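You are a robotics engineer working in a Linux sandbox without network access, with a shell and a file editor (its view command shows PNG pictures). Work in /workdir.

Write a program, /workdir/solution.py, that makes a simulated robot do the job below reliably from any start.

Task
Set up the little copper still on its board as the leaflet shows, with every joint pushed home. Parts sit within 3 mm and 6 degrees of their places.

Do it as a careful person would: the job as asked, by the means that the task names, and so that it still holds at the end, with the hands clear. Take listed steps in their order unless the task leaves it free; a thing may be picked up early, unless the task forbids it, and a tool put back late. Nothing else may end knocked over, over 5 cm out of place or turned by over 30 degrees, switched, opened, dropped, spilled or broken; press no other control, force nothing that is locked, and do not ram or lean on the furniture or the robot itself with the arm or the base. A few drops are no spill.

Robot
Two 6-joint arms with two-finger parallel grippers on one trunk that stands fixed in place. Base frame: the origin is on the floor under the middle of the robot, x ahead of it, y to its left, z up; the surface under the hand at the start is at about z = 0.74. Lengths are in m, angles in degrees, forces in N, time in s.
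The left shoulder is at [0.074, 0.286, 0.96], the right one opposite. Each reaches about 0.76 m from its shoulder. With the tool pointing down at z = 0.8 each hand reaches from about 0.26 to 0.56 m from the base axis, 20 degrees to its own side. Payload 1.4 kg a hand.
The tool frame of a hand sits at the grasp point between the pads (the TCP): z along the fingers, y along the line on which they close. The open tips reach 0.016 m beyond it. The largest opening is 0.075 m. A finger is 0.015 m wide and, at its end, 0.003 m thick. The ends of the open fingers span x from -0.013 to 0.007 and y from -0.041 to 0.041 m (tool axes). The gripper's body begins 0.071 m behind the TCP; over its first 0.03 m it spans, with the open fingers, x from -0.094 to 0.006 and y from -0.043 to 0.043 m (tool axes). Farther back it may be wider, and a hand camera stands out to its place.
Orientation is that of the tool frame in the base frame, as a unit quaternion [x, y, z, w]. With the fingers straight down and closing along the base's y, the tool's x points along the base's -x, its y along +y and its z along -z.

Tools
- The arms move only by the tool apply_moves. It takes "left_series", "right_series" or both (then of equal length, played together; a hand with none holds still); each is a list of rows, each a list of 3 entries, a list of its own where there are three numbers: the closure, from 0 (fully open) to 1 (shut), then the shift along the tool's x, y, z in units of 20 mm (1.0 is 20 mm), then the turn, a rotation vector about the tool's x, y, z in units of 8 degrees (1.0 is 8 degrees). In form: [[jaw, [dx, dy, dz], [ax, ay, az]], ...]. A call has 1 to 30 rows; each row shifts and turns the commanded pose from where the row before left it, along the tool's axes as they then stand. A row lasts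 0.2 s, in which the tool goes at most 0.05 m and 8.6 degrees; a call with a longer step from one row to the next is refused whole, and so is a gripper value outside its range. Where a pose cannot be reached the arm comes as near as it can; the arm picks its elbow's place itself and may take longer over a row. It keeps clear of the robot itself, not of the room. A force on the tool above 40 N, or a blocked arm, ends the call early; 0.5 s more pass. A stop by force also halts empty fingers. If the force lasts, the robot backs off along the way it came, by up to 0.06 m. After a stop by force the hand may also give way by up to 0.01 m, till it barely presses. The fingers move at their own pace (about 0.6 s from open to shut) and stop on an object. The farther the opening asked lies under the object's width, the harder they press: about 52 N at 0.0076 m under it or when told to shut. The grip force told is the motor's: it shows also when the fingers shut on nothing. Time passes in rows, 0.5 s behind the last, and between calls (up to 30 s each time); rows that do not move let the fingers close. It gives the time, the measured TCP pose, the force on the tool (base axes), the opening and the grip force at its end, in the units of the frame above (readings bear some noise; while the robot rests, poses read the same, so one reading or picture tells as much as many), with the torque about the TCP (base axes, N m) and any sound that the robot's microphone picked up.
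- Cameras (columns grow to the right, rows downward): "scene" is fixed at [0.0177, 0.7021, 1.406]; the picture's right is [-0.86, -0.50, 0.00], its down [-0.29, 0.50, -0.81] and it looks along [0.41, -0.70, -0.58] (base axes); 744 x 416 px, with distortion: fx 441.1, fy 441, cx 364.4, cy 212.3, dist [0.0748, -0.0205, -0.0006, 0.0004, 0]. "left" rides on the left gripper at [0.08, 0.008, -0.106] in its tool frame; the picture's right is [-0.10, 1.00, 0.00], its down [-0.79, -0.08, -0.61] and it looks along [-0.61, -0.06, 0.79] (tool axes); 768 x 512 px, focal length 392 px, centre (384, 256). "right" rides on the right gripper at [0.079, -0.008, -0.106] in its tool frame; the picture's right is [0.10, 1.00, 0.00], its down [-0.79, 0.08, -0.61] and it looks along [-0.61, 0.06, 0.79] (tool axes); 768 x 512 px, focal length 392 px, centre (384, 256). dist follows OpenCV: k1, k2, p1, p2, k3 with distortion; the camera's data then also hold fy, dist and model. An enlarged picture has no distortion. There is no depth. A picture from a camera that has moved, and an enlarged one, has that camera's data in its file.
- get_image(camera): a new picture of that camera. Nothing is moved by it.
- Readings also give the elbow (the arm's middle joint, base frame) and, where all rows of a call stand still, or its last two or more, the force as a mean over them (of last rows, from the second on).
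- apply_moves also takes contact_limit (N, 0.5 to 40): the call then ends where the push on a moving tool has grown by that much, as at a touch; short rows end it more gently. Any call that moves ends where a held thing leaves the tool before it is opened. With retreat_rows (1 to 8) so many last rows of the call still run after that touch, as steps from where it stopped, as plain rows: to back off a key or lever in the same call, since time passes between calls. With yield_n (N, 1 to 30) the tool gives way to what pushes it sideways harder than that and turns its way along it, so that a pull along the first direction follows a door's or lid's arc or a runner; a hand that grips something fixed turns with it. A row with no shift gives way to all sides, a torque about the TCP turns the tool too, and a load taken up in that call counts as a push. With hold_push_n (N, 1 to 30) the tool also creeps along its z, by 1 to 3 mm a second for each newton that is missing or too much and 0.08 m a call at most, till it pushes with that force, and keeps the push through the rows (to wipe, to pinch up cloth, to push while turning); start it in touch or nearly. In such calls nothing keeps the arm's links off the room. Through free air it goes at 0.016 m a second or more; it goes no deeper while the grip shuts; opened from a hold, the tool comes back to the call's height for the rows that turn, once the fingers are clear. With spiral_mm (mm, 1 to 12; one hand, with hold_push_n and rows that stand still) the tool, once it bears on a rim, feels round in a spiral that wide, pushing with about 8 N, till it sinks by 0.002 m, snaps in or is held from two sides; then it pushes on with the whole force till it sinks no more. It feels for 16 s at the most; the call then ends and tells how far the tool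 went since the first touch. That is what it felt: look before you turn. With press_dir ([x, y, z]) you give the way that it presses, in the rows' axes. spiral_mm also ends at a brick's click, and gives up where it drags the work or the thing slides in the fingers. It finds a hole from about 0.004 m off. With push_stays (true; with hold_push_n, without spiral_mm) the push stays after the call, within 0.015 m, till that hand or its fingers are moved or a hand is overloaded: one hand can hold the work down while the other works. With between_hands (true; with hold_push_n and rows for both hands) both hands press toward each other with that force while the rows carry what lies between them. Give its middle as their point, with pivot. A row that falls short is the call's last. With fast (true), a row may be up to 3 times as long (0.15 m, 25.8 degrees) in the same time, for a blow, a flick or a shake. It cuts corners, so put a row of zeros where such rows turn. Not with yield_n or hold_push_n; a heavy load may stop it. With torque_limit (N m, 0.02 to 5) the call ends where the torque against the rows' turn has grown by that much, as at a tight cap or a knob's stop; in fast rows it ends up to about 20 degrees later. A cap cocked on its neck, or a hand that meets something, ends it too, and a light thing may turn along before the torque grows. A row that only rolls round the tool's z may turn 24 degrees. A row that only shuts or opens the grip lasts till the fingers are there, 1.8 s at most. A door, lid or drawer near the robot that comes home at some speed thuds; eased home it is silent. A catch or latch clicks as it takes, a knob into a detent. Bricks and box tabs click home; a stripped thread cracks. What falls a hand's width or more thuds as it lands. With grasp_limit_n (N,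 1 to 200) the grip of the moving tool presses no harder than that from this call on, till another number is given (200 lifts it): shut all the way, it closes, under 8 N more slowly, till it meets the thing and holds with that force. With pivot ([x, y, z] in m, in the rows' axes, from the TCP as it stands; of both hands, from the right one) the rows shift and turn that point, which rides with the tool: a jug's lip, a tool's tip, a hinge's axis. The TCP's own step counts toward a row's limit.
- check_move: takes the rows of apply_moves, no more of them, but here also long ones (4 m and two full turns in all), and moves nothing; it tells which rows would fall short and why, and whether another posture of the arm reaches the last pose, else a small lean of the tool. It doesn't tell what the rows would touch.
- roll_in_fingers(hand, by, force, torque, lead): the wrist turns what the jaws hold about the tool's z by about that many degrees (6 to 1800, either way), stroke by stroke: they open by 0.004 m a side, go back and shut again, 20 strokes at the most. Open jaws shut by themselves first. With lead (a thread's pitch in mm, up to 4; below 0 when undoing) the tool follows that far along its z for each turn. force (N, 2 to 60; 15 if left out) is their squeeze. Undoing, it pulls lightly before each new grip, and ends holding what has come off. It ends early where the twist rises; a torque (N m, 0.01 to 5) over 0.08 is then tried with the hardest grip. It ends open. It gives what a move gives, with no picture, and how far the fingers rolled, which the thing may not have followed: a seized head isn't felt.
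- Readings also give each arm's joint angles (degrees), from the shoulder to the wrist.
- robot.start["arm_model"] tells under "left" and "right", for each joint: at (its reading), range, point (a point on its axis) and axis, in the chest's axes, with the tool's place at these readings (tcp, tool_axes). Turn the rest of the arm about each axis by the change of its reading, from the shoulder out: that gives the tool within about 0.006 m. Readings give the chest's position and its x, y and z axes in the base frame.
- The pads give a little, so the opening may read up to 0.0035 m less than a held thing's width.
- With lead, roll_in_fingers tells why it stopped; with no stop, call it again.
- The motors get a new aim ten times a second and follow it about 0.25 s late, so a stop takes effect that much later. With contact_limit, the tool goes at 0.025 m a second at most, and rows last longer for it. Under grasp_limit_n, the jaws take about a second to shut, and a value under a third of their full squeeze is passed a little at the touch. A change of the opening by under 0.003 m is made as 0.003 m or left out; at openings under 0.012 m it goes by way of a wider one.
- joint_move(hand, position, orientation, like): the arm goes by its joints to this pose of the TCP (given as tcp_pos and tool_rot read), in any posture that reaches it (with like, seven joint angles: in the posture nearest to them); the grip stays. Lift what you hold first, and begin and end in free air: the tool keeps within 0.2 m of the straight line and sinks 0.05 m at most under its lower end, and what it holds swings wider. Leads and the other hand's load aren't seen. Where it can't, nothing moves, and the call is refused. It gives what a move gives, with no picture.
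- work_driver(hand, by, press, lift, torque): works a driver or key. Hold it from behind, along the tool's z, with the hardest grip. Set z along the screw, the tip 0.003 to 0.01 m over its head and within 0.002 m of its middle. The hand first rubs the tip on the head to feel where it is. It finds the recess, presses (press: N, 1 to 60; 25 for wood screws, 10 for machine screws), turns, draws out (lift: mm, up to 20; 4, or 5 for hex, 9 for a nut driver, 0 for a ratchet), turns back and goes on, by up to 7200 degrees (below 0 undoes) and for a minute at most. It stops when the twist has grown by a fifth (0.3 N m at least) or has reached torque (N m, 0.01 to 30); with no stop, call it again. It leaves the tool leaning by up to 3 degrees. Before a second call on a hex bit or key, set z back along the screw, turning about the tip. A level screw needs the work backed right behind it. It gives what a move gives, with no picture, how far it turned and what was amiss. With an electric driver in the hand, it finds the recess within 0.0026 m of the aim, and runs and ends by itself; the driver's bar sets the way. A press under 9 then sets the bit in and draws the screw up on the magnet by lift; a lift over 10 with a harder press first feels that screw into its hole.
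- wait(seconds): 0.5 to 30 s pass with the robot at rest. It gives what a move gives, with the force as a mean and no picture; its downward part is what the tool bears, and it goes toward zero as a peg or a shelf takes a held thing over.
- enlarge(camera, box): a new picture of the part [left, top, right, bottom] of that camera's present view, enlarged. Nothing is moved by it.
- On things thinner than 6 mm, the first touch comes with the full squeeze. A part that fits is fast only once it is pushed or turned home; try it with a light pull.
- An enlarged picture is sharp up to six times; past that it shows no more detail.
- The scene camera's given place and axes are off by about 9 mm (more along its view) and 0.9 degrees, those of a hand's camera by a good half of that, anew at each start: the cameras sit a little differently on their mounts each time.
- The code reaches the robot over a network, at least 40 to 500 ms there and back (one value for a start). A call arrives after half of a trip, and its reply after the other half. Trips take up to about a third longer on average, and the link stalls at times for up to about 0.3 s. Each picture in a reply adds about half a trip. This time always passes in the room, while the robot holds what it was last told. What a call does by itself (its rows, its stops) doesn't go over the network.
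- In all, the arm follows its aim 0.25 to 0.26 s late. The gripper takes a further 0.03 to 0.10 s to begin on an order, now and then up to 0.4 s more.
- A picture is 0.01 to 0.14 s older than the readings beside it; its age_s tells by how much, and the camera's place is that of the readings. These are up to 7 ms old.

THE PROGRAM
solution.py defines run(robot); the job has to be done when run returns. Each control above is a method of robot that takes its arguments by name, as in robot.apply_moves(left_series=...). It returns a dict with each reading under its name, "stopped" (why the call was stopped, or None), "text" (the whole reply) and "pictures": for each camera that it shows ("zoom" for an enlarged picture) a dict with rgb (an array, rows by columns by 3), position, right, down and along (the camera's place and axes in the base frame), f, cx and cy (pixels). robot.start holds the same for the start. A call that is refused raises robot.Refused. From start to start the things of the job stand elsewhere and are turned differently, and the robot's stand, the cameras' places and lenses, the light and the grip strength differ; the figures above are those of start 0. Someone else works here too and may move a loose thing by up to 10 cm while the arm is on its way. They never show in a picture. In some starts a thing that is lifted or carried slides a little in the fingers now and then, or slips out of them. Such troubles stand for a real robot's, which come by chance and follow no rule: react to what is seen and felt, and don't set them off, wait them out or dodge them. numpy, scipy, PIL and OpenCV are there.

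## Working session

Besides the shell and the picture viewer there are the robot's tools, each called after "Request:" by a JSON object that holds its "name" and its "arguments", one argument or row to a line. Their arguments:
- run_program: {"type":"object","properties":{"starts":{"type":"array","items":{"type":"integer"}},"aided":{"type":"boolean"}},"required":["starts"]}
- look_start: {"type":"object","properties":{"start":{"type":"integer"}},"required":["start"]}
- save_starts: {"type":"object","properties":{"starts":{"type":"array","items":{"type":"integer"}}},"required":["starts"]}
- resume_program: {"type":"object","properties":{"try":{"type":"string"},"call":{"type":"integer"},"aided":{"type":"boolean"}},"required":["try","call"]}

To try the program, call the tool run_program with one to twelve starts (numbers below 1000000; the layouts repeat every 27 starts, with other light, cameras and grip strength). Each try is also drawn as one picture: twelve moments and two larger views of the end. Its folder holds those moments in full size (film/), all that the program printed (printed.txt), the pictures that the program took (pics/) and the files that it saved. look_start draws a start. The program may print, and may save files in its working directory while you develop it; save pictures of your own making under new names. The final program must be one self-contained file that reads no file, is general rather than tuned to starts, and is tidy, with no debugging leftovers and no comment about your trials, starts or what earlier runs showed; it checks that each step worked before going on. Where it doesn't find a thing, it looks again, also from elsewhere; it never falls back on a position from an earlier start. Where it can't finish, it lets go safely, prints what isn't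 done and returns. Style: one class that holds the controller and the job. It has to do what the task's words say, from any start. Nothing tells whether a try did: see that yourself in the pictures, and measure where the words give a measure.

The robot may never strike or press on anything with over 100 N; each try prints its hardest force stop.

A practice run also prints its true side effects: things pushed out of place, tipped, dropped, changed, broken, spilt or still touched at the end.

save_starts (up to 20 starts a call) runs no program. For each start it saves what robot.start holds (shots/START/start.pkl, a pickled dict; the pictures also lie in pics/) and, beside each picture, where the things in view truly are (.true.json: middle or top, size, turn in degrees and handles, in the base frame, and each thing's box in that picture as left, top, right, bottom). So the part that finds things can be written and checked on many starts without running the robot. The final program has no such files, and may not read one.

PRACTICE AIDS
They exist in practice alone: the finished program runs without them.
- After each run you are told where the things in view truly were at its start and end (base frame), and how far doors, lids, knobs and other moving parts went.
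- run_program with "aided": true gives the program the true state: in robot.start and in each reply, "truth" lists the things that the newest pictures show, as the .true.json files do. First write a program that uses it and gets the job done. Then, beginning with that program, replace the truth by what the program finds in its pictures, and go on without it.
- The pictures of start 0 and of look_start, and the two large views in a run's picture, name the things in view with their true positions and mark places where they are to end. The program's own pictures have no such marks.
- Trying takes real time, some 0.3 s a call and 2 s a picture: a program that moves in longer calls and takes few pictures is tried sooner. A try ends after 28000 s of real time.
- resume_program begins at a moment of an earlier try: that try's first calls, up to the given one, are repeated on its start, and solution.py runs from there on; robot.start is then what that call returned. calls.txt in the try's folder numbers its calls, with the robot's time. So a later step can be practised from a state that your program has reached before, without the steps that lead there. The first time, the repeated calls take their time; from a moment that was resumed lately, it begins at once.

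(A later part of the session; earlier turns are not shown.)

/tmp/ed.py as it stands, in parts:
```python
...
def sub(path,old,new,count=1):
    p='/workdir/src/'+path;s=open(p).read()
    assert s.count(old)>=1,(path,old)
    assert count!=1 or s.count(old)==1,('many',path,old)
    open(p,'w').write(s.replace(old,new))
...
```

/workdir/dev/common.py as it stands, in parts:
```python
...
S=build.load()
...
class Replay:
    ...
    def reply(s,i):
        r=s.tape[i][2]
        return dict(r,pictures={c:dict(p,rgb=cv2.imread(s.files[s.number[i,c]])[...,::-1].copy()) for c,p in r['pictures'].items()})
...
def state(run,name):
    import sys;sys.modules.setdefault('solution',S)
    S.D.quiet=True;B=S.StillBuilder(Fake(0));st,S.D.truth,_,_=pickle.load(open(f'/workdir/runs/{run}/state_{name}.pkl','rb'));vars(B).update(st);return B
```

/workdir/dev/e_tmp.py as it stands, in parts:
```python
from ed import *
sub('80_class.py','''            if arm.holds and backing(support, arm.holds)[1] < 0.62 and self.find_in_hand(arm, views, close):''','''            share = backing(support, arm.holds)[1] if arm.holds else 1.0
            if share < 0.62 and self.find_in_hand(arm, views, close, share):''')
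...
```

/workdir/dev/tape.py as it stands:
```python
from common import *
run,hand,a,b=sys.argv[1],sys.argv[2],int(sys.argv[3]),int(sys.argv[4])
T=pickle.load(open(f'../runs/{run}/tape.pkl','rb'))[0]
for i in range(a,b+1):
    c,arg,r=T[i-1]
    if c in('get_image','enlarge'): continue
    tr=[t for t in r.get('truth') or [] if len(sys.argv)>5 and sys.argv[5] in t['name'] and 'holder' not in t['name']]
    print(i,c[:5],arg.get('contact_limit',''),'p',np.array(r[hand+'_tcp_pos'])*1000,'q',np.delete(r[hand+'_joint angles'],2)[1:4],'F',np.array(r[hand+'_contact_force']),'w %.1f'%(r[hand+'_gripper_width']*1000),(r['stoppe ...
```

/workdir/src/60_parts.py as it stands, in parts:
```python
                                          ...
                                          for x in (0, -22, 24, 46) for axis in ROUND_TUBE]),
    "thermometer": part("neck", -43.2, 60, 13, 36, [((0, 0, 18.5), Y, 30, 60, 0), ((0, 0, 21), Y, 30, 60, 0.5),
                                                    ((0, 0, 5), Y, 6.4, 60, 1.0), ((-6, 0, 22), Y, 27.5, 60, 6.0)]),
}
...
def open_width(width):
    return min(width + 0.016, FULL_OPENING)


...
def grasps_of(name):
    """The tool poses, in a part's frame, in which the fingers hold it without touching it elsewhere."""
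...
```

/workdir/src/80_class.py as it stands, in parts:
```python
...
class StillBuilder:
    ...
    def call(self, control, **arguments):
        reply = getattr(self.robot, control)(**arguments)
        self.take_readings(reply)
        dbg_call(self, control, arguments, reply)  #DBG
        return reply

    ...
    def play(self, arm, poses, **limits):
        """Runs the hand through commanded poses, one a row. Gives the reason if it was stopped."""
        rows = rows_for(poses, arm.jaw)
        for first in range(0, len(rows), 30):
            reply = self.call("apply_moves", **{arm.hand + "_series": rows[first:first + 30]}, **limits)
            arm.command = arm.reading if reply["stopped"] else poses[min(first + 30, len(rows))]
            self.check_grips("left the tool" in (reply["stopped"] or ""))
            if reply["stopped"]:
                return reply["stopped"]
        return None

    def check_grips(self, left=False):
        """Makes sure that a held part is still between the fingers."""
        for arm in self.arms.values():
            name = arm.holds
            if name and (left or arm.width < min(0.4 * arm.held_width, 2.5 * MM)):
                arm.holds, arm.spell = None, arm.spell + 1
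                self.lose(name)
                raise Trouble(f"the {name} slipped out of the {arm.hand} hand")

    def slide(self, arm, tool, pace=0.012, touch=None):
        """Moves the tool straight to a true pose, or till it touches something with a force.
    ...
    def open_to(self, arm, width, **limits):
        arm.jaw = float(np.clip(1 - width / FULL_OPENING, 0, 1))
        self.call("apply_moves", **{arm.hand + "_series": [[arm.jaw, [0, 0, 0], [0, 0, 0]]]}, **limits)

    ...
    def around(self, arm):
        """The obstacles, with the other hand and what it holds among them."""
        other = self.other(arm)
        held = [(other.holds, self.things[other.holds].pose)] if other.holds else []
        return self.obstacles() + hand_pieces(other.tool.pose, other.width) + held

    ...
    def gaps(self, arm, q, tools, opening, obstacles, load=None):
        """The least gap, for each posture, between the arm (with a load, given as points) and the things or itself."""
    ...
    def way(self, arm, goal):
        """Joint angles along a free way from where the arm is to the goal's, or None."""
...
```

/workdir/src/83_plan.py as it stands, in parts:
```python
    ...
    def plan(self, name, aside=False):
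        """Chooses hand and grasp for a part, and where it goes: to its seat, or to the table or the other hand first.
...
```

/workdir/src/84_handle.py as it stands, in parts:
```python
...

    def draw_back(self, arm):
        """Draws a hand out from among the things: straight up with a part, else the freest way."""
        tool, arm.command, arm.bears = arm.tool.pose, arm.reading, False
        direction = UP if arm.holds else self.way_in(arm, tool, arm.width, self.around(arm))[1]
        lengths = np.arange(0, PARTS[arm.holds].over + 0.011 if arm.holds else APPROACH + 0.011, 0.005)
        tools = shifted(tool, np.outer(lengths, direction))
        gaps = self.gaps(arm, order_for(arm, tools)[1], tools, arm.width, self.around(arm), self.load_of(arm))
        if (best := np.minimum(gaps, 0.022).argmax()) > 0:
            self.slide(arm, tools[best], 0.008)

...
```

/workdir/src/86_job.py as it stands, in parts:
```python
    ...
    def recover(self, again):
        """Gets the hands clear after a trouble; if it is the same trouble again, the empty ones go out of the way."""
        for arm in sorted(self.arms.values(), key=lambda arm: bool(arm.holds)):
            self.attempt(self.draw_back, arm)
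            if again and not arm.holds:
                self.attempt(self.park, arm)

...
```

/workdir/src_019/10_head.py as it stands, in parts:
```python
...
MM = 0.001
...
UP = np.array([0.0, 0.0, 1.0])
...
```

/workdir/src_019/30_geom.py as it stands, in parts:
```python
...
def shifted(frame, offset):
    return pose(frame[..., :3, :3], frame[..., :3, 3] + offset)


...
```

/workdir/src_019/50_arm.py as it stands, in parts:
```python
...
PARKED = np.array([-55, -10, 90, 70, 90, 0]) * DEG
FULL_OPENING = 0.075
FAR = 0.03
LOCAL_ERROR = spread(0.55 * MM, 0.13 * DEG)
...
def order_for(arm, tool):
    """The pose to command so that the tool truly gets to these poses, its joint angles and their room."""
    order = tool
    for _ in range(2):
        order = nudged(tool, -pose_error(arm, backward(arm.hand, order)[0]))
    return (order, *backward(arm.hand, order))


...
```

```bash
cd /workdir/dev; python3 tape.py 021_start31 right 640 692 dome | cut -c1-190 | sed -E 's/ +/ /g'
```

```text
640 apply 9.106757548735908 p [316.6 252.3 787.9] q [61.1 63.2 15.3] F [0.1 0.1 0.5] w 74.6 [([0.333, 0.236, 0.77], 0)]
641 apply p [316.6 252.8 786.8] q [61.5 62.5 16.1] F [-1.1 -1.8 0.9] w 74.6 [([0.333, 0.236, 0.77], 0)]
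642 apply p [316.4 251.3 784.7] q [61.5 63. 15.7] F [0.9 1.4 0.5] w 74.6 [([0.333, 0.236, 0.77], 0)]
643 apply p [315.6 252.1 785.3] q [61.3 63.4 15.2] F [ 1.8 3. -0.2] w 74.6 [([0.333, 0.236, 0.77], 0)]
644 apply p [315. 252.3 787. ] q [61.1 63.4 15.4] F [-0.6 -2. 0.9] w 60.2 [([0.333, 0.236, 0.772], 0)]
645 wait p [315.1 252.3 787. ] q [61.1 63.4 15.4] F [-0.9 -1.9 1. ] w 60.2 [([0.333, 0.236, 0.772], 0)]
646 apply p [317.5 253.7 824.5] q [57.5 61.8 19.5] F [-0.3 0. 1.1] w 19.5 d thing left the tool; the commanded pose is now the measured one [([0.338, 0.248, 0.771], 0)]
647 apply p [318. 249.6 911.4] q [53.5 49. 36.9] F [-4.1 -6.6 -1.7] w 19.5 [([0.337, 0.246, 0.857], 0)]
648 apply p [ 321.4 -512.5 1081.8] q [-1.5 85.3 65.1] F [ 0.9 -0.3 -0.5] w 19.5 [([0.327, -0.505, 1.036], 9)]
649 apply p [ 226.7 -535.2 1087.3] q [-9.7 90.6 69.5] F [ 1. -1. -0.5] w 19.5 [([0.232, -0.524, 1.041], 11)]
650 apply p [ 226.8 -535.1 1087.2] q [-9.7 90.6 69.5] F [-0.4 -1.1 0.2] w 19.5 [([0.232, -0.524, 1.041], 11)]
651 apply p [ 226.7 -535.1 1087.2] q [-9.7 90.7 69.5] F [ 1. -1.7 -0.4] w 19.5 [([0.232, -0.524, 1.041], 11)]
653 apply p [ 226.7 -535. 1087.2] q [-9.7 90.7 69.5] F [ 0.3 -0.5 -0.7] w 19.5 [([0.232, -0.524, 1.041], 11)]
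654 apply p [ 226.7 -535. 1087.2] q [-9.7 90.7 69.5] F [-0.3 -0.6 0. ] w 19.5 [([0.232, -0.524, 1.041], 11)]
656 apply p [ 226.7 -535. 1087.2] q [-9.7 90.7 69.5] F [ 0. -0.1 -1.9] w 19.5 [([0.232, -0.524, 1.041], 11)]
657 apply p [ 226.7 -535. 1087.2] q [-9.7 90.7 69.5] F [-1.5 0.1 -1. ] w 19.5 [([0.232, -0.524, 1.041], 11)]
659 apply p [ 226.6 -534.8 1087.2] q [-9.7 90.7 69.5] F [ 0.9 -0.2 -0.5] w 19.5 [([0.232, -0.524, 1.041], 10)]
660 apply p [ 226.4 -534.4 1086.7] q [-9.6 90.5 69.8] F [1.1 0.2 0.2] w 20.2 [([0.232, -0.523, 1.04], 11)]
661 apply p [549.8 15.4 962.3] q [37.2 70.4 23.7] F [-2.8 -1.4 -2.1] w 20.2 [([0.573, 0.013, 0.915], 13)]
662 apply 15.579678450697974 p [552. 17.1 965.2] q [37. 70.7 22.4] F [ 5.5 3.3 -0.3] w 20.2 [([0.575, 0.015, 0.916], 13)]
665 apply p [552.3 16.5 964.7] q [37. 70.8 22.4] F [ 0.8 1.6 -1.9] w 20.2 [([0.575, 0.015, 0.916], 13)]
666 apply p [511.2 127.2 918.5] q [51. 56.7 25.3] F [-2.9 -3.5 -1.9] w 20.2 [([0.538, 0.118, 0.871], 13)]
667 apply p [510.1 126.6 915.1] q [51.2 56.9 25.5] F [-0.6 -3.3 -1.4] w 20.2 [([0.538, 0.117, 0.868], 13)]
670 apply p [510.1 126.7 915.1] q [51.2 56.8 25.5] F [-2.1 -3.1 -1. ] w 20.2 [([0.538, 0.117, 0.868], 13)]
671 apply p [572.7 -38.9 950.4] q [38.1 71.1 26. ] F [5.1 2. 0.4] w 20.2 [([0.59, -0.03, 0.903], 13)]
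672 apply p [574.9 -35.8 956.1] q [38.1 70.5 25.9] F [ 2.7 0.2 -1.6] w 20.2 [([0.593, -0.027, 0.909], 14)]
675 apply p [ 227. -535.3 1086.4] q [-10. 91.2 69. ] F [ 0.6 -0.1 -0.2] w 20.2 [([0.234, -0.525, 1.034], 8)]
676 apply p [ 227. -535.3 1086.4] q [-10. 91.2 68.9] F [ 0.6 -0.8 -0.3] w 19.8 [([0.234, -0.525, 1.034], 7)]
677 apply p [ 227. -535.2 1086.4] q [-10. 91.2 68.9] F [ 0.4 -1.3 0.1] w 19.8 [([0.234, -0.525, 1.034], 7)]
679 apply p [ 226.9 -535.1 1086.5] q [-10. 91.2 69. ] F [0.2 0.3 0.3] w 19.8 [([0.233, -0.524, 1.034], 7)]
680 apply p [ 226.9 -535.1 1086.5] q [-10. 91.2 69. ] F [-0.7 0.5 -1.9] w 19.8 [([0.233, -0.524, 1.034], 7)]
681 apply p [ 427.5 -215.2 1003.1] q [23.1 70.7 75.3] F [2.9 0.3 0.5] w 19.8 [([0.421, -0.217, 0.958], 26)]
682 apply p [ 426.8 -213.7 1000.7] q [23.3 71.1 75.1] F [3.8 1.9 0.6] w 19.8 [([0.42, -0.216, 0.955], 27)]
685 apply p [ 426.6 -213.9 999.7] q [23.3 71.3 75. ] F [ 0.1 0.6 -0.8] w 19.8 [([0.42, -0.215, 0.955], 27)]
686 apply p [412.3 -78.1 994.1] q [29.8 62.9 74.1] F [-2.8 -2.5 -2.4] w 19.8 [([0.411, -0.088, 0.947], 23)]
689 apply p [412.3 -78. 994.3] q [29.8 62.9 74.1] F [-1.4 -0.9 -1.3] w 19.8 [([0.411, -0.088, 0.947], 23)]
690 apply p [ 308. -184.3 1069.5] q [-18.4 103.1 62.2] F [-0.7 -0.1 0.6] w 0.0 d thing left the tool; the commanded pose is now the measured one [([0.28, -0.124, 0.766], 123)]
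691 apply p [ 224.7 -534.8 1090.9] q [-10. 90.1 70. ] F [ 0. 1.3 -1.4] w 0.0 [([0.278, -0.123, 0.766], 123)]
692 apply p [ 224.7 -534.7 1090.9] q [-10. 90.1 70. ] F [-0.2 0.7 -0.9] w 0.0 [([0.278, -0.123, 0.766], 123)]
```

```bash
cd /workdir/dev; python3 - <<'E'
from ed import *
sub('60_parts.py','''((0, 0, 5), Y, 6.4, 60, 1.0), ((-6, 0, 22), Y, 27.5, 60, 6.0)]),''','''((0, 0, 5), Y, 6.4, 60, 1.0), ((-7, 0, 20), (0.39, 0, 0.92), 13.5, 60, 1.0)]),''')
sub('80_class.py','''            self.check_grips("left the tool" in (reply["stopped"] or ""))
''','''            self.check_grips("left the tool" in (reply["stopped"] or ""))
''')
sub('84_handle.py','''    def draw_back(self, arm):
        """Draws a hand out from among the things: straight up with a part, else the freest way."""
        tool, arm.command, arm.bears = arm.tool.pose, arm.reading, False
''','''    def shed(self, arm):
        """Lets go, as low as the hand can get, of a part that the shutting fingers have caught as it slipped."""
        tools = shifted(arm.tool.pose, np.outer(np.arange(0, -0.25, -0.005), UP))
        _, q, room = order_for(arm, tools)
        free = np.cumprod((room > 0) & (self.gaps(arm, q, tools, arm.width, self.around(arm)) > 5 * MM))
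        self.slide(arm, tools[max(free.sum() - 1, 0)], 0.004, touch=6)
        self.open_to(arm, open_width(arm.width))

    def draw_back(self, arm):
        """Draws a hand out from among the things: straight up with a part, else the freest way."""
        arm.command, arm.bears = arm.reading, False
        if arm.jaw == 1 and arm.width > SHUT and not arm.holds:
            self.shed(arm)
        tool = arm.tool.pose
''')
sub('86_job.py','''the empty ones go out of the way."""
''','''the empty ones go out of the way."""
        self.call("wait", seconds=1)
''')
sub('80_class.py','min(0.4 * arm.held_width, 2.5 * MM)','min(0.4 * arm.held_width, SHUT)')
sub('50_arm.py','''FULL_OPENING = 0.075
''','''FULL_OPENING, SHUT = 0.075, 2.5 * MM
''')
E
cat > t_f6.py <<'E'
from common import *
import re
S.log=lambda *a:print(re.sub(r' +',' ',' '.join(str(x) for x in a))[:250])
print(sum(abs(g.width-.0135)<1e-5 for g in S.grasps_of('thermometer')))
for run in ('021_start33','020_start6','019_start6'):
    B=state(run,'thermometer');t=time.time();p=B.plan('thermometer');print(time.time()-t)
E
python3 t_f6.py
```

```text
56
plan thermometer right seat cost 8.26 grasp [-7. 0. 20.] w 14 pad [-3. -0.05 15. ] tilt 67 q [ 12. 81. 54. -23. 76. 84.] -> [ 42. 28. 101. -17. 75. 83.] goal [0.44 0.17 0.96] lean 0
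3.916762351989746
plan thermometer right seat cost 5.80 grasp [ 0. 0. 21.] w 30 pad [-3. 0. 15.] tilt 55 q [18. 92. 13. 18. 88. -1.] -> [51. 33. 75. 16. 92. 1.] goal [0.44 0.17 0.96] lean 0
1.6455674171447754
plan thermometer right seat cost 8.24 grasp [-7. 0. 20.] w 14 pad [-3. -0.05 15. ] tilt 67 q [ 12. 81. 54. -23. 76. 84.] -> [ 43. 28. 101. -17. 76. 83.] goal [0.44 0.17 0.96] lean 0
3.737546682357788
```

```bash
cd /workdir; ls; wc -l src/*.py; ls runs | tail -15; cat dev/build.py
```

```text
dev
old
pics
runs
shots
solution.py
src
src_014
src_015
src_017
src_019
src_bak1
src_bak2
start0
    22 src/10_head.py
    84 src/20_shapes.py
   279 src/30_geom.py
   288 src/40_vision.py
   301 src/50_arm.py
   143 src/60_parts.py
   174 src/70_find.py
   363 src/80_class.py
   249 src/82_survey.py
   209 src/83_plan.py
   305 src/84_handle.py
   113 src/86_job.py
   133 src/95_debug.py
  2663 total
020_start35
020_start39
020_start44
020_start46
020_start6
021_start27
021_start28
021_start30
021_start31
021_start32
021_start33
021_start34
021_start36
021_start37
021_start40
import glob,sys,re
def source(debug=True,extra=None,upto='99'):
    out=''
    for f in sorted(glob.glob('/workdir/src/*.py')):
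        if f.split('/')[-1][:2]<=upto: out+=open(f).read()
    if not debug:
        out=re.sub(r'(?ms)^[ ]*#DBG<\n.*?#DBG>\n','',out)
        out=''.join(l for l in out.splitlines(True) if not l.rstrip().endswith('#DBG'))
    if extra: out+='\n'+open(extra).read()
    return out
def load(upto='99',extra=None):
    import importlib.util
    import os
    p=f'/tmp/sol_{os.getpid()}.py';open(p,'w').write(source(True,extra,upto))
    sp=importlib.util.spec_from_file_location('sol',p);m=importlib.util.module_from_spec(sp);sp.loader.exec_module(m);return m
if __name__=='__main__':
    a=sys.argv[1:]
    text=source('final' not in a,next((x for x in a if x.endswith('.py')),None))
    for x in a:
        if x.endswith('.pkl'):
            import base64,zlib
            text+='\nRESUME=%r\n'%base64.b64encode(zlib.compress(open(x,'rb').read()))
    open('/workdir/solution.py','w').write(text)
```

```bash
cd /workdir; cat src/10_head.py src/60_parts.py
```

```text
"""Sets up the copper still on its board, in the order of the leaflet.

The arms' readings are only roughly right, so the work is guided by sight: shape models
of the parts are fitted to the edges in the pictures, together with the cameras' poses.
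One hand holds a part while the other hand's camera watches it being lined up.
"""
from contextlib import contextmanager
from functools import lru_cache
from types import SimpleNamespace as Rec

import cv2
import numpy as np
from scipy.linalg import block_diag
from scipy.sparse.csgraph import dijkstra
from scipy.spatial import ConvexHull
from scipy.spatial.transform import Rotation

MM = 0.001
DEG = np.pi / 180
TABLE_Z = 0.74
UP = np.array([0.0, 0.0, 1.0])
BALL = np.array([v / np.linalg.norm(v) for v in np.mgrid[-1:2, -1:2, -1:2].reshape(3, -1).T if v.any()])


# ---------------------------------------------------------------- the parts and how to hold them

def part(base, x, z, entry, over, grasps):
    """A part sits at (x, 0, z) on its base, the last entry mm of its way in a socket, and comes in from over mm above.

    Grasps are (middle, closing direction, width, force, cost); those off the diameter serve at the end of the reach.
    """
    return Rec(base=base, seat=pose(position=(x * MM, 0, z * MM)), entry=entry * MM, over=over * MM, grasps=grasps)


X, Y, Z = (1, 0, 0), (0, 1, 0), (0, 0, 1)
ROUND_TUBE = [(0.151 * np.sin(a), np.cos(a), 0.989 * np.sin(a)) for a in np.arange(-72, 91, 18) * DEG]
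PARTS = {
    "cup": part("board", 65, 18, 6.5, 35, [((0, 0, 36), Y, 40.5, 22, 0), ((0, 0, 20), Y, 35, 22, 0.8),
                                           ((0, 0, 5), Y, 32, 22, 0.8), ((-7, 0, 39), Y, 38, 22, 5.0)]),
    "burner": part("board", -65, 18, 6.5, 35, [((0, 0, 14), Y, 44, 35, 0), ((0, 0, 16), Y, 44, 35, 0.3),
                                               ((0, 0, 7), Y, 44, 35, 0.6), ((0, 0, 29.5), Y, 14, 35, 1.6),
                                               ((0, 0, 21), Y, 44, 35, 1.3), ((-7, 0, 21), Y, 42, 35, 5.0)]),
    "stand": part("board", 65, 18, 10, 65, [((0, 0, 58), Y, 58, 40, 0)]
                  + [((x, 0, z), Y, 58, 60, 0.7) for x, z in ((-30, 56), (30, 56), (-38, 20), (38, 20))]
                  + [((x, 0, 59), X, 29, 60, 0.9) for x in (-31.5, 31.5)]
                  + [((x, y, 61), X, 32, 60, 1.6) for x in (-30, 30) for y in (-5, 5)]
                  + [((x, y, z), X, 16, 60, 1.2) for x in (-38, 38) for y, z in ((-20, 30), (20, 30), (0, 9))]
                  + [((x, y, 58), Z, 12, 60, 1.2) for x in (-17, 17) for y in (-22, 22)]),
    "furnace": part("board", -65, 18, 6.5, 58, [((0, 47.5, 47), Y, 7, 60, 0), ((0, 45.5, 6), Y, 3, 60, 0.8)]),
    "tub": part("stand", 0, 56, 7.5, 32, [((0, 36.5, 72.5), Y, 5, 60, 0), ((0, 35.5, 75), Y, 8, 60, 2.5),
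                                          ((0, 0, 3), Y, 40, 60, 1.0)]),
    "boiler": part("furnace", 0, 42, 10, 34, [((0, 0, 70), Y, 56, 40, 0), ((0, 26.5, 71), Y, 3, 60, 1.5)]),
    "worm": part("tub", 0, 12, 10, 88, [((0, 0, 75), Y, 21, 60, 0), ((0, 0, 45), Y, 44.5, 25, 1.0)]),
    "sieve": part("boiler", 0, 61, 15.5, 40, [((0, 0, 25), Y, 14, 25, 0), ((0, 0, 2), Y, 48.4, 25, 1.0),
                                              ((-2, 0, 30), Y, 13.5, 25, 5.0)]),
    "dome": part("boiler", 0, 68, 8, 48, [((0, 0, 55), Y, 21, 60, 0), ((0, 0, 24), Y, 60, 60, 0.6)]),
    "neck": part("dome", 65, 28, 12, 36, [((x, 0, 46 - 0.153 * x), axis, 12, 60, 0.8 * abs(axis[2]) + abs(x) / 40)
                                          for x in (0, -22, 24, 46) for axis in ROUND_TUBE]),
    "thermometer": part("neck", -43.2, 60, 13, 36, [((0, 0, 18.5), Y, 30, 60, 0), ((0, 0, 21), Y, 30, 60, 0.5),
                                                    ((0, 0, 5), Y, 6.4, 60, 1.0), ((-7, 0, 20), (0.39, 0, 0.92), 13.5, 60, 1.0)]),
}
# Where on the pads a grasp's middle may lie, and the cost of that: the nearer to the tips, the sooner it slides out.
PAD_POINTS = [((-6, 0, 0), 0.0), ((-3, 0, 6), 0.25), ((-3, 0, 9), 0.4), ((-3, 0, 12), 0.7), ((-3, 0, 15), 1.4)]
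FIXTURES = ["board", "pipe holder", "block"]
SYMMETRY = {"board": 1, "pipe holder": 1, "leaflet": 1, "neck": 1, "stand": 2, "block": 4}
NECK_IN_HOLDER = pose(position=(0, 0, 6 * MM))
APPROACH, LIFT, CRUISE = 0.045, 0.035, 0.105
CARRY = (0.03, 0.03, 0.03, 0.04, 0.05, 0.065, 0.08, 0.1, 0.13, 0.17)
GOOD_ENOUGH = 4.5
SOCKET_PLAY = 0.7 * MM
FEES = {"upright": 2.0, "lying": 3.5, "hand-over": 2.5}
TRIES = 16
NOT_SEEN = "the {} is nowhere to be seen"
SEAT_DOUBT = spread(1.5 * MM, 2.5 * DEG, 2 * MM)
LOOSE_DOUBT = spread(5 * MM, 12 * DEG)
GRIP_DOUBT = np.diag(np.square([2.5 * MM, 1.0 * MM, 2.5 * MM, 2.5 * DEG, 5 * DEG, 2.5 * DEG]))
GRIP_DRIFT = np.diag(np.square([0.7 * MM, 0.2 * MM, 0.7 * MM, 0.3 * DEG, 1 * DEG, 0.3 * DEG]))


def bases_of(name):
    return ["dome", "worm"] if name == "neck" else [PARTS[name].base]


def place_on_board(name):
    return PARTS[name].seat[:3, 3] + place_on_board(PARTS[name].base) if name in PARTS else np.zeros(3)


def twins(name, count):
    """The turns about its own axis that leave a part as it was; count of them if it is round."""
    return pose(rot(2, np.linspace(0, 2 * np.pi, SYMMETRY.get(name, count), endpoint=False)))


def open_width(width):
    return min(width + 0.016, FULL_OPENING)


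def release_width(width):
    return min(width + 0.011, FULL_OPENING)


@lru_cache(None)
def grasps_of(name):
    """The tool poses, in a part's frame, in which the fingers hold it without touching it elsewhere."""
    grasps = []
    for middle, closing, width, force, cost in PARTS[name].grasps:
        pads = PAD_POINTS[:None if width > 13 and name not in SYMMETRY else -1]
        for y in np.outer((1, -1) if name in SYMMETRY or middle[1] else (1,), closing):
            down = unit(y[2] * y - UP + (0, 1e-6, 0))
            for angle in np.arange(-180, 180, 10 if name in SYMMETRY else 5) * DEG:
                z = turn(angle * y) @ down
                axes = np.column_stack([np.cross(y, z), y, z])
                for point, extra in pads:
                    frame = pose(axes, (middle - axes @ point) * MM)
                    openings = (width * MM + 3 * MM, (width * MM + open_width(width * MM)) / 2, open_width(width * MM))
                    gaps = [gap_to_things(placed_balls(frame, hand_balls(o)), [(name, np.eye(4))]) for o in openings]
                    if gaps[0] > -0.8 * MM and min(gaps[1:]) > 1.2 * MM:
                        grasps.append(Rec(frame=frame, width=width * MM, force=force, middle=np.array(middle) * MM,
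                                          cost=cost + extra + 0.5 * (1 + z[2])))
    return grasps


@lru_cache(None)
def resting_poses(name):
    """The poses, round the origin and at height 0, in which a part can lie on a table; upright comes first."""
    shape = shape_of(name)
    downs = {"stand": [-UP, UP, X, Y], "neck": [Y, np.negative(Y)]}.get(name, [-UP])
    if name in PARTS and name not in SYMMETRY:
        grid = np.mgrid[1:60:2, 0:1, 0:90].reshape(3, -1).T * MM
        mass = np.average(grid[:, 2], weights=grid[:, 0] * (distance(shape, grid) < 0.5 * MM))
        around = -rot(1, np.arange(20, 181) * DEG)[:, :, 2]
        height = ((shape.skin - mass * UP) @ around.T).max(0)
        downs = downs + [around[k] for k in range(5, len(around)) if k == k - 5 + height[k - 5:k + 6].argmin()]
    frames = [pose(swing(np.array(down), -UP) if down[2] < 0.9999 else rot(0, np.pi)) for down in downs]
    return [shifted(f, -np.r_[apply(f, shape.middle[None])[0, :2], apply(f, shape.skin)[:, 2].min()]) for f in frames]


@lru_cache(None)
def attitudes(name):
    """All the ways, some 15 degrees apart, in which a fallen part may be turned, as poses with its middle at the origin."""
    if name in SYMMETRY:
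        leans = [np.eye(3)] + [rest[:3, :3] for rest in resting_poses(name)]
        turns = [rot(2, yaw) @ lean for lean in leans for yaw in np.arange(0, 360, 10) * DEG]
    else:
        turns = [rot(2, yaw) @ rot(1, lean) for lean in np.arange(0, 181, 15) * DEG
                 for yaw in np.linspace(0, 2 * np.pi, 1 + int(23 * np.sin(lean)), endpoint=False)]
    return pose(turns) @ pose(position=-shape_of(name).middle)


def cheapest_route(start, seat, stops, own):
    """The cheapest way, with up to three stops, as far as the costs at its places are known.

    Gives its cost and its legs: (hand's number, grasp's number, place to take from, place to put).
    """
    places = [seat, *stops]
    least, fees = np.array([place.least for place in places]), np.array([stop.fee for stop in stops])
    remaining, onward = [np.r_[0.0, fees + np.inf]], [own + seat.least]
    for _ in range(3 if stops else 0):
        remaining.append(np.r_[0.0, fees + (least[1:] + onward[-1]).min((1, 2))])
        onward.append(own + (least + remaining[-1][:, None, None]).min(0))
    cost, place, legs = (start.least + onward[-1]).min(), start, []
    while np.isfinite(cost) and place is not seat:
        hand, grasp = np.unravel_index((place.least + onward.pop()).argmin(), place.least.shape)
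        legs.append((hand, grasp, place, places[(least[:, hand, grasp] + remaining.pop()).argmin()]))
        place = legs[-1][-1]
    return cost, legs
```

```bash
cd /workdir; cat src/20_shapes.py src/30_geom.py
```

```text
# Shapes, in mm, with the origin under the middle of the foot. A lathe is (centre, outline as
# radius and height, rounding of its edges); a box is (low corner, high corner, rounding).
SHAPES = {
    "board": [
        ("box", (-128, -62, 0), (128, 62, 16.6), 1.8),
        ("lathe", (-65, 0), [(52.1, 16), (52.1, 24.5), (49.4, 24.5), (48, 22.7), (48, 16)], 0.3),
        ("lathe", (-65, 0), [(26.1, 16), (26.1, 24.5), (24.1, 24.5), (22.9, 22.8), (22.9, 16)], 0.3),
        ("lathe", (65, 0), [(20.1, 16), (20.1, 24.5), (18.1, 24.5), (16.9, 22.9), (16.9, 16)], 0.3),
        ("lathe", (27, 0), [(0, 16), (4, 16), (4, 25.7), (2, 28), (0, 28)], 0.3),
        ("lathe", (103, 0), [(0, 16), (4, 16), (4, 25.7), (2, 28), (0, 28)], 0.3)],
    "burner": [
        ("lathe", (0, 0), [(0, 0), (21, 0), (22, 1), (22, 19), (17, 23), (7, 23), (7, 29), (3, 29), (3, 35), (0, 35)], 0.3)],
    "cup": [
        ("lathe", (0, 0), [(0, 0), (15.2, 0), (16, 1), (16, 8), (19.8, 40.4), (20.4, 40.4), (20.4, 42.3), (16.4, 42.3),
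                           (16.4, 40), (13, 4), (0, 4)], 0.4)],
    "furnace": [
        ("lathe", (0, 0), [(44, 0), (46, 0), (47, 1), (47, 46), (51, 46), (51, 52), (46, 52), (44, 50.2)], 0.5)],
    "stand": [
        ("box", (-46, -29, 52), (46, 29, 64), 0.7),
        ("box", (-46, -29, 0), (-30, 29, 52), 0.7),
        ("box", (30, -29, 0), (46, 29, 52), 0.7),
        ("hole", (0, 0), [(20.8, 52), (22, 52), (22, 64), (20.8, 64)], 0.2)],
    "boiler": [
        ("lathe", (0, 0), [(0, 0), (41, 0), (43, 2), (43, 8), (48, 8), (48, 11), (50.2, 17.3), (52.5, 24.3), (53.4, 30.2),
                           (52.3, 36.5), (50.1, 43.6), (47, 48.7), (41.8, 53.4), (35, 58.5), (28, 63), (28, 76), (25, 76),
                           (25, 60.6), (20, 60.6), (20, 58), (48, 40), (40, 4), (0, 4)], 0.4)],
    "tub": [
        ("lathe", (0, 0), [(0, 0), (18.5, 0), (20, 1.5), (20, 7.4), (36.8, 7.4), (36.8, 73.5), (39, 73.5), (39, 76.9),
                           (34, 76.9), (34, 11.3), (5, 11.3), (5, 20.2), (3.3, 21.9), (0, 21.9)], 0.4)],
    "sieve": [
        ("lathe", (0, 0), [(0, 0), (23.2, 0), (24.2, 1), (24.2, 3.3), (23.2, 4.1), (4, 4.1), (4, 18), (7, 18), (7, 31.9),
                           (0, 31.9)], 0.3)],
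    "worm": [
        ("lathe", (0, 0), [(5.5, 0), (18, 0), (18, 12), (5.5, 12)], 0.4),
        ("coil", (0, 0), [(14.5, 16), (22.2, 16), (22.2, 63), (14.5, 63)], 3.5),
        ("lathe", (0, 0), [(0, 67), (10.5, 67), (10.5, 82.2), (8.4, 82.2), (6.5, 80.3), (6.5, 70), (0, 70)], 0.4)],
    "dome": [
        ("lathe", (0, 0), [(21, 0), (23.2, 0), (24.5, 1.3), (24.5, 8), (29, 8), (29, 11), (25, 11), (27.7, 15.2),
                           (29.5, 19.6), (30, 23.6), (29.1, 28.6), (27.6, 33.4), (24.8, 37.6), (19.5, 42), (10.5, 49),
                           (10.5, 61), (8.4, 61), (6.5, 59.1), (6.5, 49), (0, 49), (0, 45), (21, 30)], 0.4)],
    "neck": [
        ("lathe", (-65, 0), [(0, 21), (5, 21), (6, 22), (6, 33), (0, 33)], 0.3),
        ("lathe", (65, 0), [(0, 0), (5, 0), (6, 1), (6, 12), (0, 12)], 0.3),
        ("tube", [(-65, 33), (-65, 43), (-64, 49.5), (-59.8, 53.9), (-53, 54.1), (55.1, 37.6), (61.1, 34.3), (64.3, 28.2),
                  (65, 22), (65, 12)], 6.0),
        ("lathe", (-43.2, 0), [(0, 53), (7, 53), (7, 72.9), (5, 72.9), (3.5, 71.5), (3.5, 60), (0, 60)], 0.3)],
    "thermometer": [
        ("lathe", (0, 0), [(0, 0), (2.4, 0), (3.2, 0.8), (3.2, 13), (15, 13), (15, 24), (0, 24)], 0.5)],
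    "pipe holder": [
        ("box", (-84, -22, 0), (84, 22, 18), 0.7),
        ("box", (-84, -22, 18), (-46, 22, 39), 0.7)],
    "block": [
        ("box", (-18, -18, 0), (18, 18, 18), 0.7),
        ("hole", (0, 0), [(4, 4), (5.5, 4), (5.5, 18), (4, 18)], 0.2)],
    "leaflet": [
        ("hull", [(x, y, z) for x in (-210, 210) for y, z in ((-96, 0), (90, 0), (90, 265), (65, 265))], 0.0)],
    "bottle": [
        ("lathe", (0, 0), [(0, 0), (36, 0), (36, 170), (0, 170)], 1.0)],
    "bottles": [
        ("lathe", centre, [(0, 0), (48, 0), (48, 200), (28, 280), (0, 280)], 1.0) for centre in ((0, 0), (18, 90))],
    "platform": [
        ("box", (-162, -435, 54.5), (162, 435, 117.5), 1.0)],
    "haze": [
        ("lathe", (0, 0), [(0, -300), (130, -300), (130, 85), (0, 85)], 0.0)],
    "unknown": [
        ("box", (150, -900, 0), (900, 900, 100), 0.0),
        ("box", (660, -900, 100), (900, 900, 280), 0.0)],
    "palm": [
        ("box", (-96, -44, -85), (6, 44, -59), 0.0),
        ("box", (-94, -16, -104), (-70, 16, -85), 0.0),
        ("lathe", (-44, 0), [(0, -196), (30, -196), (30, -85), (0, -85)], 0.0)],
    "lens": [
        ("box", (-15, -12, -127), (75, 12, -115), 0.0),
        ("box", (68, -22, -131), (97, 22, -102), 0.0)],
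}

# A finger, in the tool's axes with its pad at y = 0: cross-sections as (z, x back, x front, y inner, y outer).
FINGER = [(16, -6.8, 3.6, 0.0, 2.6), (13, -9.7, 5.0, 0.0, 2.8), (6, -15.7, 5.2, 0.0, 3.8), (-2, -21.7, 5.5, 0.0, 5.1),
          (-12, -29.3, 5.5, 0.3, 6.9), (-22, -37.0, 6.0, 0.7, 10.5), (-32, -51.6, 6.0, 1.0, 14.8),
          (-42, -75.0, 6.0, 1.5, 19.1), (-50, -97.0, 6.0, 2.0, 22.1), (-59, -98.0, 6.0, 2.0, 23.5)]
for _name, _sign in (("finger+", 1), ("finger-", -1)):
    SHAPES[_name] = [("hull", [(x, _sign * y, s[0]) for s in pair for x in s[1:3] for y in s[3:5]], 0.0)
                     for pair in zip(FINGER, FINGER[1:])]


# ---------------------------------------------------------------- poses

def norm(v):
    return np.linalg.norm(v, axis=-1)


def unit(v):
    return v / (np.linalg.norm(v, axis=-1, keepdims=True) + 1e-12)


def dot(a, b):
    return np.einsum("...i,...i->...", a, b)


def turn(vector):
    return Rotation.from_rotvec(np.reshape(vector, (-1, 3))).as_matrix().reshape(np.shape(vector)[:-1] + (3, 3))


def rotvec(matrix):
    return Rotation.from_matrix(matrix).as_rotvec()


def rot(axis, angle):
    """Rotation matrices about axis 0, 1 or 2, for one angle or an array of them."""
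    angle = np.asarray(angle, float)
    out = np.zeros(angle.shape + (3, 3))
    a, b = (axis + 1) % 3, (axis + 2) % 3
    out[..., axis, axis] = 1
    out[..., a, a] = out[..., b, b] = np.cos(angle)
    out[..., b, a] = np.sin(angle)
    out[..., a, b] = -np.sin(angle)
    return out


def pose(rotation=np.eye(3), position=(0.0, 0.0, 0.0)):
    rotation, position = np.asarray(rotation, float), np.asarray(position, float)
    out = np.zeros(np.broadcast_shapes(rotation.shape[:-2], position.shape[:-1]) + (4, 4))
    out[..., :3, :3], out[..., :3, 3], out[..., 3, 3] = rotation, position, 1
    return out


def inverse(frame):
    back = np.swapaxes(frame[..., :3, :3], -1, -2)
    return pose(back, -np.einsum("...ij,...j->...i", back, frame[..., :3, 3]))


def apply(frame, points):
    return points @ np.swapaxes(frame[..., :3, :3], -1, -2) + frame[..., None, :3, 3]


def shifted(frame, offset):
    return pose(frame[..., :3, :3], frame[..., :3, 3] + offset)


def nudged(frame, step):
    """The frame shifted and turned about its own origin, along the base's axes."""
    return pose(turn(step[..., 3:]) @ frame[..., :3, :3], frame[..., :3, 3] + step[..., :3])


def difference(frame, other):
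    """The step by which nudged() takes other to frame."""
    return np.r_[frame[:3, 3] - other[:3, 3], rotvec(frame[:3, :3] @ other[:3, :3].T)]


def carried(offset):
    """The matrix that gives, for a step of a frame, the step of a frame fixed to it at this offset."""
    return np.block([[np.eye(3), np.cross(np.eye(3), offset).T], [np.zeros((3, 3)), np.eye(3)]])


def swing(a, b):
    """The smallest rotation that takes direction a to direction b."""
    axis = np.cross(a, b)
    return turn(unit(axis if norm(axis) > 1e-9 else np.roll(a, 1)) * np.arctan2(norm(axis), a @ b))


def thinned(points, spacing):
    return points[np.unique(np.round(points / spacing), axis=0, return_index=True)[1]]


def standing(x, y, yaw=0.0, height=0.0):
    return pose(rot(2, yaw), (x, y, TABLE_Z + height))


def yaw_of(frame):
    return np.arctan2(frame[..., 1, 0], frame[..., 0, 0])


def lean_of(frame):
    return np.arccos(np.clip(frame[..., 2, 2], -1, 1))


def wrap(angle):
    return (angle + np.pi) % (2 * np.pi) - np.pi


# ---------------------------------------------------------------- shapes

def lathe_edges(centre, outline, rounding, kind, spacing):
    """Edge samples of a turned piece: its circular edges, and circles that carry its contour."""
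    creases, contours = [], []
    corner = np.array(outline, float)
    side = np.roll(corner, -1, 0) - corner
    normal = unit(np.c_[side[:, 1], -side[:, 0]])
    for i, (r, z) in enumerate(corner):
        if kind == "hole" and r > corner[:, 0].min() + 0.5:
            continue
        before, after = normal[i - 1], normal[i]
        if r > 0:
            bend = np.arctan2(before[0] * after[1] - before[1] * after[0], before @ after)
            radius = rounding if bend > 0 else 0.0
            middle = (r, z) - radius * (before + after) / (1 + before @ after)
            phi = np.linspace(0, 2 * np.pi, max(12, int(2 * np.pi * r / spacing)), endpoint=False)
            out = np.c_[np.cos(phi), np.sin(phi), 0 * phi]
            lift = lambda v: v[0] * out + v[1] * UP
            inner = 0.0 if kind == "coil" else np.clip(abs(bend) / DEG / 60 - 0.4, 0, 1) * (1.0 if bend > 0 else 0.5)
            creases.append(np.c_[lift(middle) + (*centre, 0), np.cross(UP, out), lift(before), lift(after),
                                 np.tile([radius, 2 * np.pi * r / len(phi), inner, bend > 0], (len(phi), 1))])
        if after[0] > 0.05 and kind != "hole":
            count = max(1, int(norm(side[i]) / spacing + 0.5))
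            for k in range(count):
                r_k, z_k = corner[i] + side[i] * (k + 0.5) / count
                contours.append([*centre, z_k, *UP, r_k, *after, norm(side[i]) / count])
    return creases, contours


def hull_edges(hull, rounding, spacing):
    creases = []
    for i, (face, others) in enumerate(zip(hull.simplices, hull.neighbors)):
        for k, j in enumerate(others):
            before, after = hull.equations[i, :3], hull.equations[j, :3]
            if j > i and before @ after < 0.9999:
                a, b = hull.points[np.delete(face, k)]
                count = max(1, int(norm(b - a) / spacing))
                along = a + np.outer((np.arange(count) + 0.5) / count, b - a)
                inner = 0.5 * (before @ after < 0.8) / (1 + rounding)
                creases.append(np.c_[along - rounding * (before + after) / (1 + before @ after), np.tile(
                    [*unit(b - a), *before, *after, rounding, norm(b - a) / count, inner, 1], (count, 1))])
    return creases


@lru_cache(None)
def lathe_field(outline):
    """Signed distance to a turned piece, over radius and height, in cells of 0.25 mm."""
    corner = np.array(outline, float)
    low = corner[:, 1].min() - 4
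    mask = np.zeros((int(4 * (corner[:, 1].max() + 4 - low)), int(4 * (corner[:, 0].max() + 4))), np.uint8)
    cv2.fillPoly(mask, [np.int32(np.round((corner - (0, low)) * 64))], 1, shift=4)
    field = [cv2.distanceTransform(m, cv2.DIST_L2, cv2.DIST_MASK_PRECISE) for m in (1 - mask, mask)]
    return low, (field[0] - field[1] + mask) / 4


def piece_distance(piece, p):
    if piece[0] == "hull":
        return (p @ piece[1][:, :3].T + piece[1][:, 3]).max(-1)
    if piece[0] == "tube":
        line = np.array([(x, 0, z) for x, z in piece[1]])
        best = np.inf
        for a, b in zip(line, line[1:]):
            along = np.clip((p - a) @ (b - a) / ((b - a) @ (b - a)), 0, 1)
            best = np.minimum(best, norm(p - a - along[..., None] * (b - a)))
        return best - piece[2]
    r = np.hypot(p[..., 0] - piece[1][0], p[..., 1] - piece[1][1])
    if piece[0] == "hole":
        return r - piece[2][0][0]
    low, field = lathe_field(tuple(piece[2]))
    row, column = (p[..., 2] - low) * 4, r * 4
    row_in, column_in = np.clip(row, 0, field.shape[0] - 1), np.minimum(column, field.shape[1] - 1)
    return field[(row_in + 0.5).astype(int), (column_in + 0.5).astype(int)] + np.hypot(row - row_in, column - column_in) / 4


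def distance(shape, points):
    """Signed distance (m) of points, given in the shape's own frame, from its surface."""
    best = np.inf
    for piece in shape.pieces:
        d = piece_distance(piece, points / MM)
        best = np.maximum(best, -d) if piece[0] == "hole" else np.minimum(best, d)
    return best * MM


def build_shape(spec):
    pieces, found = [], []
    for piece in spec:
        kind, contours, corners = piece[0], [], None
        if kind == "box":
            corners = [(x, y, z) for x, y, z in np.stack(np.meshgrid(*zip(piece[1], piece[2])), -1).reshape(-1, 3)]
        if kind in ("box", "hull"):
            hull = ConvexHull(np.array(corners or piece[1], float))
            creases = hull_edges(hull, piece[-1], max(2.5, np.ptp(hull.points, axis=0).max() / 60))
            piece = ("hull", np.unique(hull.equations.round(6), axis=0))
        elif kind == "tube":
            line, creases = np.array([(x, 0, z) for x, z in piece[1]]), []
            for a, b in zip(line, line[1:]):
                count = max(1, int(norm(b - a) / 2.5))
                contours += [[*(a + (b - a) * (k + 0.5) / count), *unit(b - a), piece[2], 1, 0, norm(b - a) / count]
                             for k in range(count)]
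        else:
            widest = max(r for r, _ in piece[2])
            creases, contours = lathe_edges(*piece[1:], kind, float(np.clip(widest / 12, 1.5, 4)))
        pieces.append(piece)
        found.append((np.vstack(creases or [np.zeros((0, 16))]), np.reshape(contours, (-1, 10)), 0.15 if kind == "coil" else 1.0))
    creases, contours = [], []
    for i, (crease, contour, trust) in enumerate(found):
        edge = crease[:, :3] + crease[:, 12:13] * unit(crease[:, 6:9] + crease[:, 9:12])
        bare = np.ones(len(crease), bool)
        for j, other in enumerate(pieces):
            if j != i and other[0] != "hole" and pieces[i][0] != "hole":
                bare &= piece_distance(other, edge) > 0.4
        creases.append(np.c_[crease[bare], np.full(bare.sum(), trust)])
        contours.append(np.c_[contour, np.full(len(contour), trust)])
    creases, contours = np.vstack(creases), np.vstack(contours)
    creases[:, [0, 1, 2, 12, 13]] *= MM
    contours[:, [0, 1, 2, 6, 9]] *= MM
    skin = creases[:, :3] + creases[:, 12:13] * unit(creases[:, 6:9] + creases[:, 9:12])
    phi = np.linspace(0, 2 * np.pi, 16, endpoint=False)[:, None, None]
    across = unit(np.cross(contours[:, 3:6], (0, 1, 0)))
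    hoops = contours[:, :3] + contours[:, 6:7] * (np.cos(phi) * across + np.sin(phi) * (0, 1, 0))
    skin = np.vstack([skin, hoops.reshape(-1, 3)])
    low, high = skin.min(0), skin.max(0)
    return Rec(pieces=pieces, creases=creases, contours=contours, skin=skin, coarse=thinned(skin, 8 * MM),
               low=low, high=high, middle=(low + high) / 2, radius=norm(skin - (low + high) / 2).max())


@lru_cache(None)
def shape_of(name):
    return build_shape(SHAPES[name])


def outline_of(shape, eye):
    """The edges that a shape offers to an eye in its own frame, hidden ones included.

    Gives points, normals across the edge, lengths as seen (0 for no edge), trust, and which are contours.
    """
    c = shape.creases
    ray = unit(eye - c[:, :3])
    across = np.cross(c[:, 3:6], ray)
    seen = norm(across) * c[:, 13]
    outward = unit(c[:, 6:9] + c[:, 9:12])
    across = unit(across) * np.sign(dot(across, outward) + 1e-12)[:, None]
    front1, front2 = dot(c[:, 6:9], ray), dot(c[:, 9:12], ray)
    rim = ((front1 > 0) != (front2 > 0)) & (c[:, 15] > 0)
    trust = np.where(rim, 1.0, c[:, 14] * ((front1 > 0) & (front2 > 0))) * c[:, 16]
    points = [c[:, :3] + c[:, 12:13] * np.where(rim[:, None], across, outward)]
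    normals, lengths, trusts, rims = [across], [seen * (trust > 0)], [trust], [rim]
    c = shape.contours
    axis, to_eye = c[:, 3:6], eye - c[:, :3]
    height = dot(to_eye, axis)
    flat = to_eye - height[:, None] * axis
    cos = (c[:, 6] - c[:, 8] / c[:, 7] * height) / (norm(flat) + 1e-12)
    for sign in (1, -1):
        out = cos[:, None] * unit(flat) + sign * np.sqrt(np.clip(1 - cos ** 2, 0, 1))[:, None] * np.cross(axis, unit(flat))
        points.append(c[:, :3] + c[:, 6:7] * out)
        normals.append(c[:, 7:8] * out + c[:, 8:9] * axis)
        slope = c[:, 7:8] * axis - c[:, 8:9] * out
        lengths.append(c[:, 9] * (abs(cos) < 1) * np.maximum(norm(np.cross(slope, unit(to_eye))), 0.3))
        trusts.append(c[:, 10])
        rims.append(np.ones(len(c), bool))
    return np.vstack(points), np.vstack(normals), np.concatenate(lengths), np.concatenate(trusts), np.concatenate(rims)


def blocked(shape, frame, points, eye, margin):
    """Which of the lines of sight from the points to the eye run through the shape."""
    back = inverse(frame)
    points, eye = apply(back, points), apply(back, eye[None])[0]
    ray, reach = unit(eye - points), norm(eye - points)
    ray = np.where(abs(ray) < 1e-9, 1e-9, ray)
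    pad = max(margin, 0) + MM
    ends = np.stack([(shape.low - pad - points) / ray, (shape.high + pad - points) / ray])
    at, stop = np.maximum(ends.min(0).max(1), MM), np.minimum(ends.max(0).min(1), reach)
    hit = np.zeros(len(points), bool)
    todo = np.flatnonzero(at < stop)
    while len(todo):
        steps = at[todo, None] + np.arange(6) * 1.2 * MM
        d = distance(shape, points[todo, None] + steps[..., None] * ray[todo, None]) - margin
        hit[todo] = d.min(1) < 0
        at[todo] = steps[:, -1] + np.maximum(d[:, -1] * 0.7, 1.2 * MM)
        todo = todo[~hit[todo] & (at[todo] < stop[todo])]
    return hit
```

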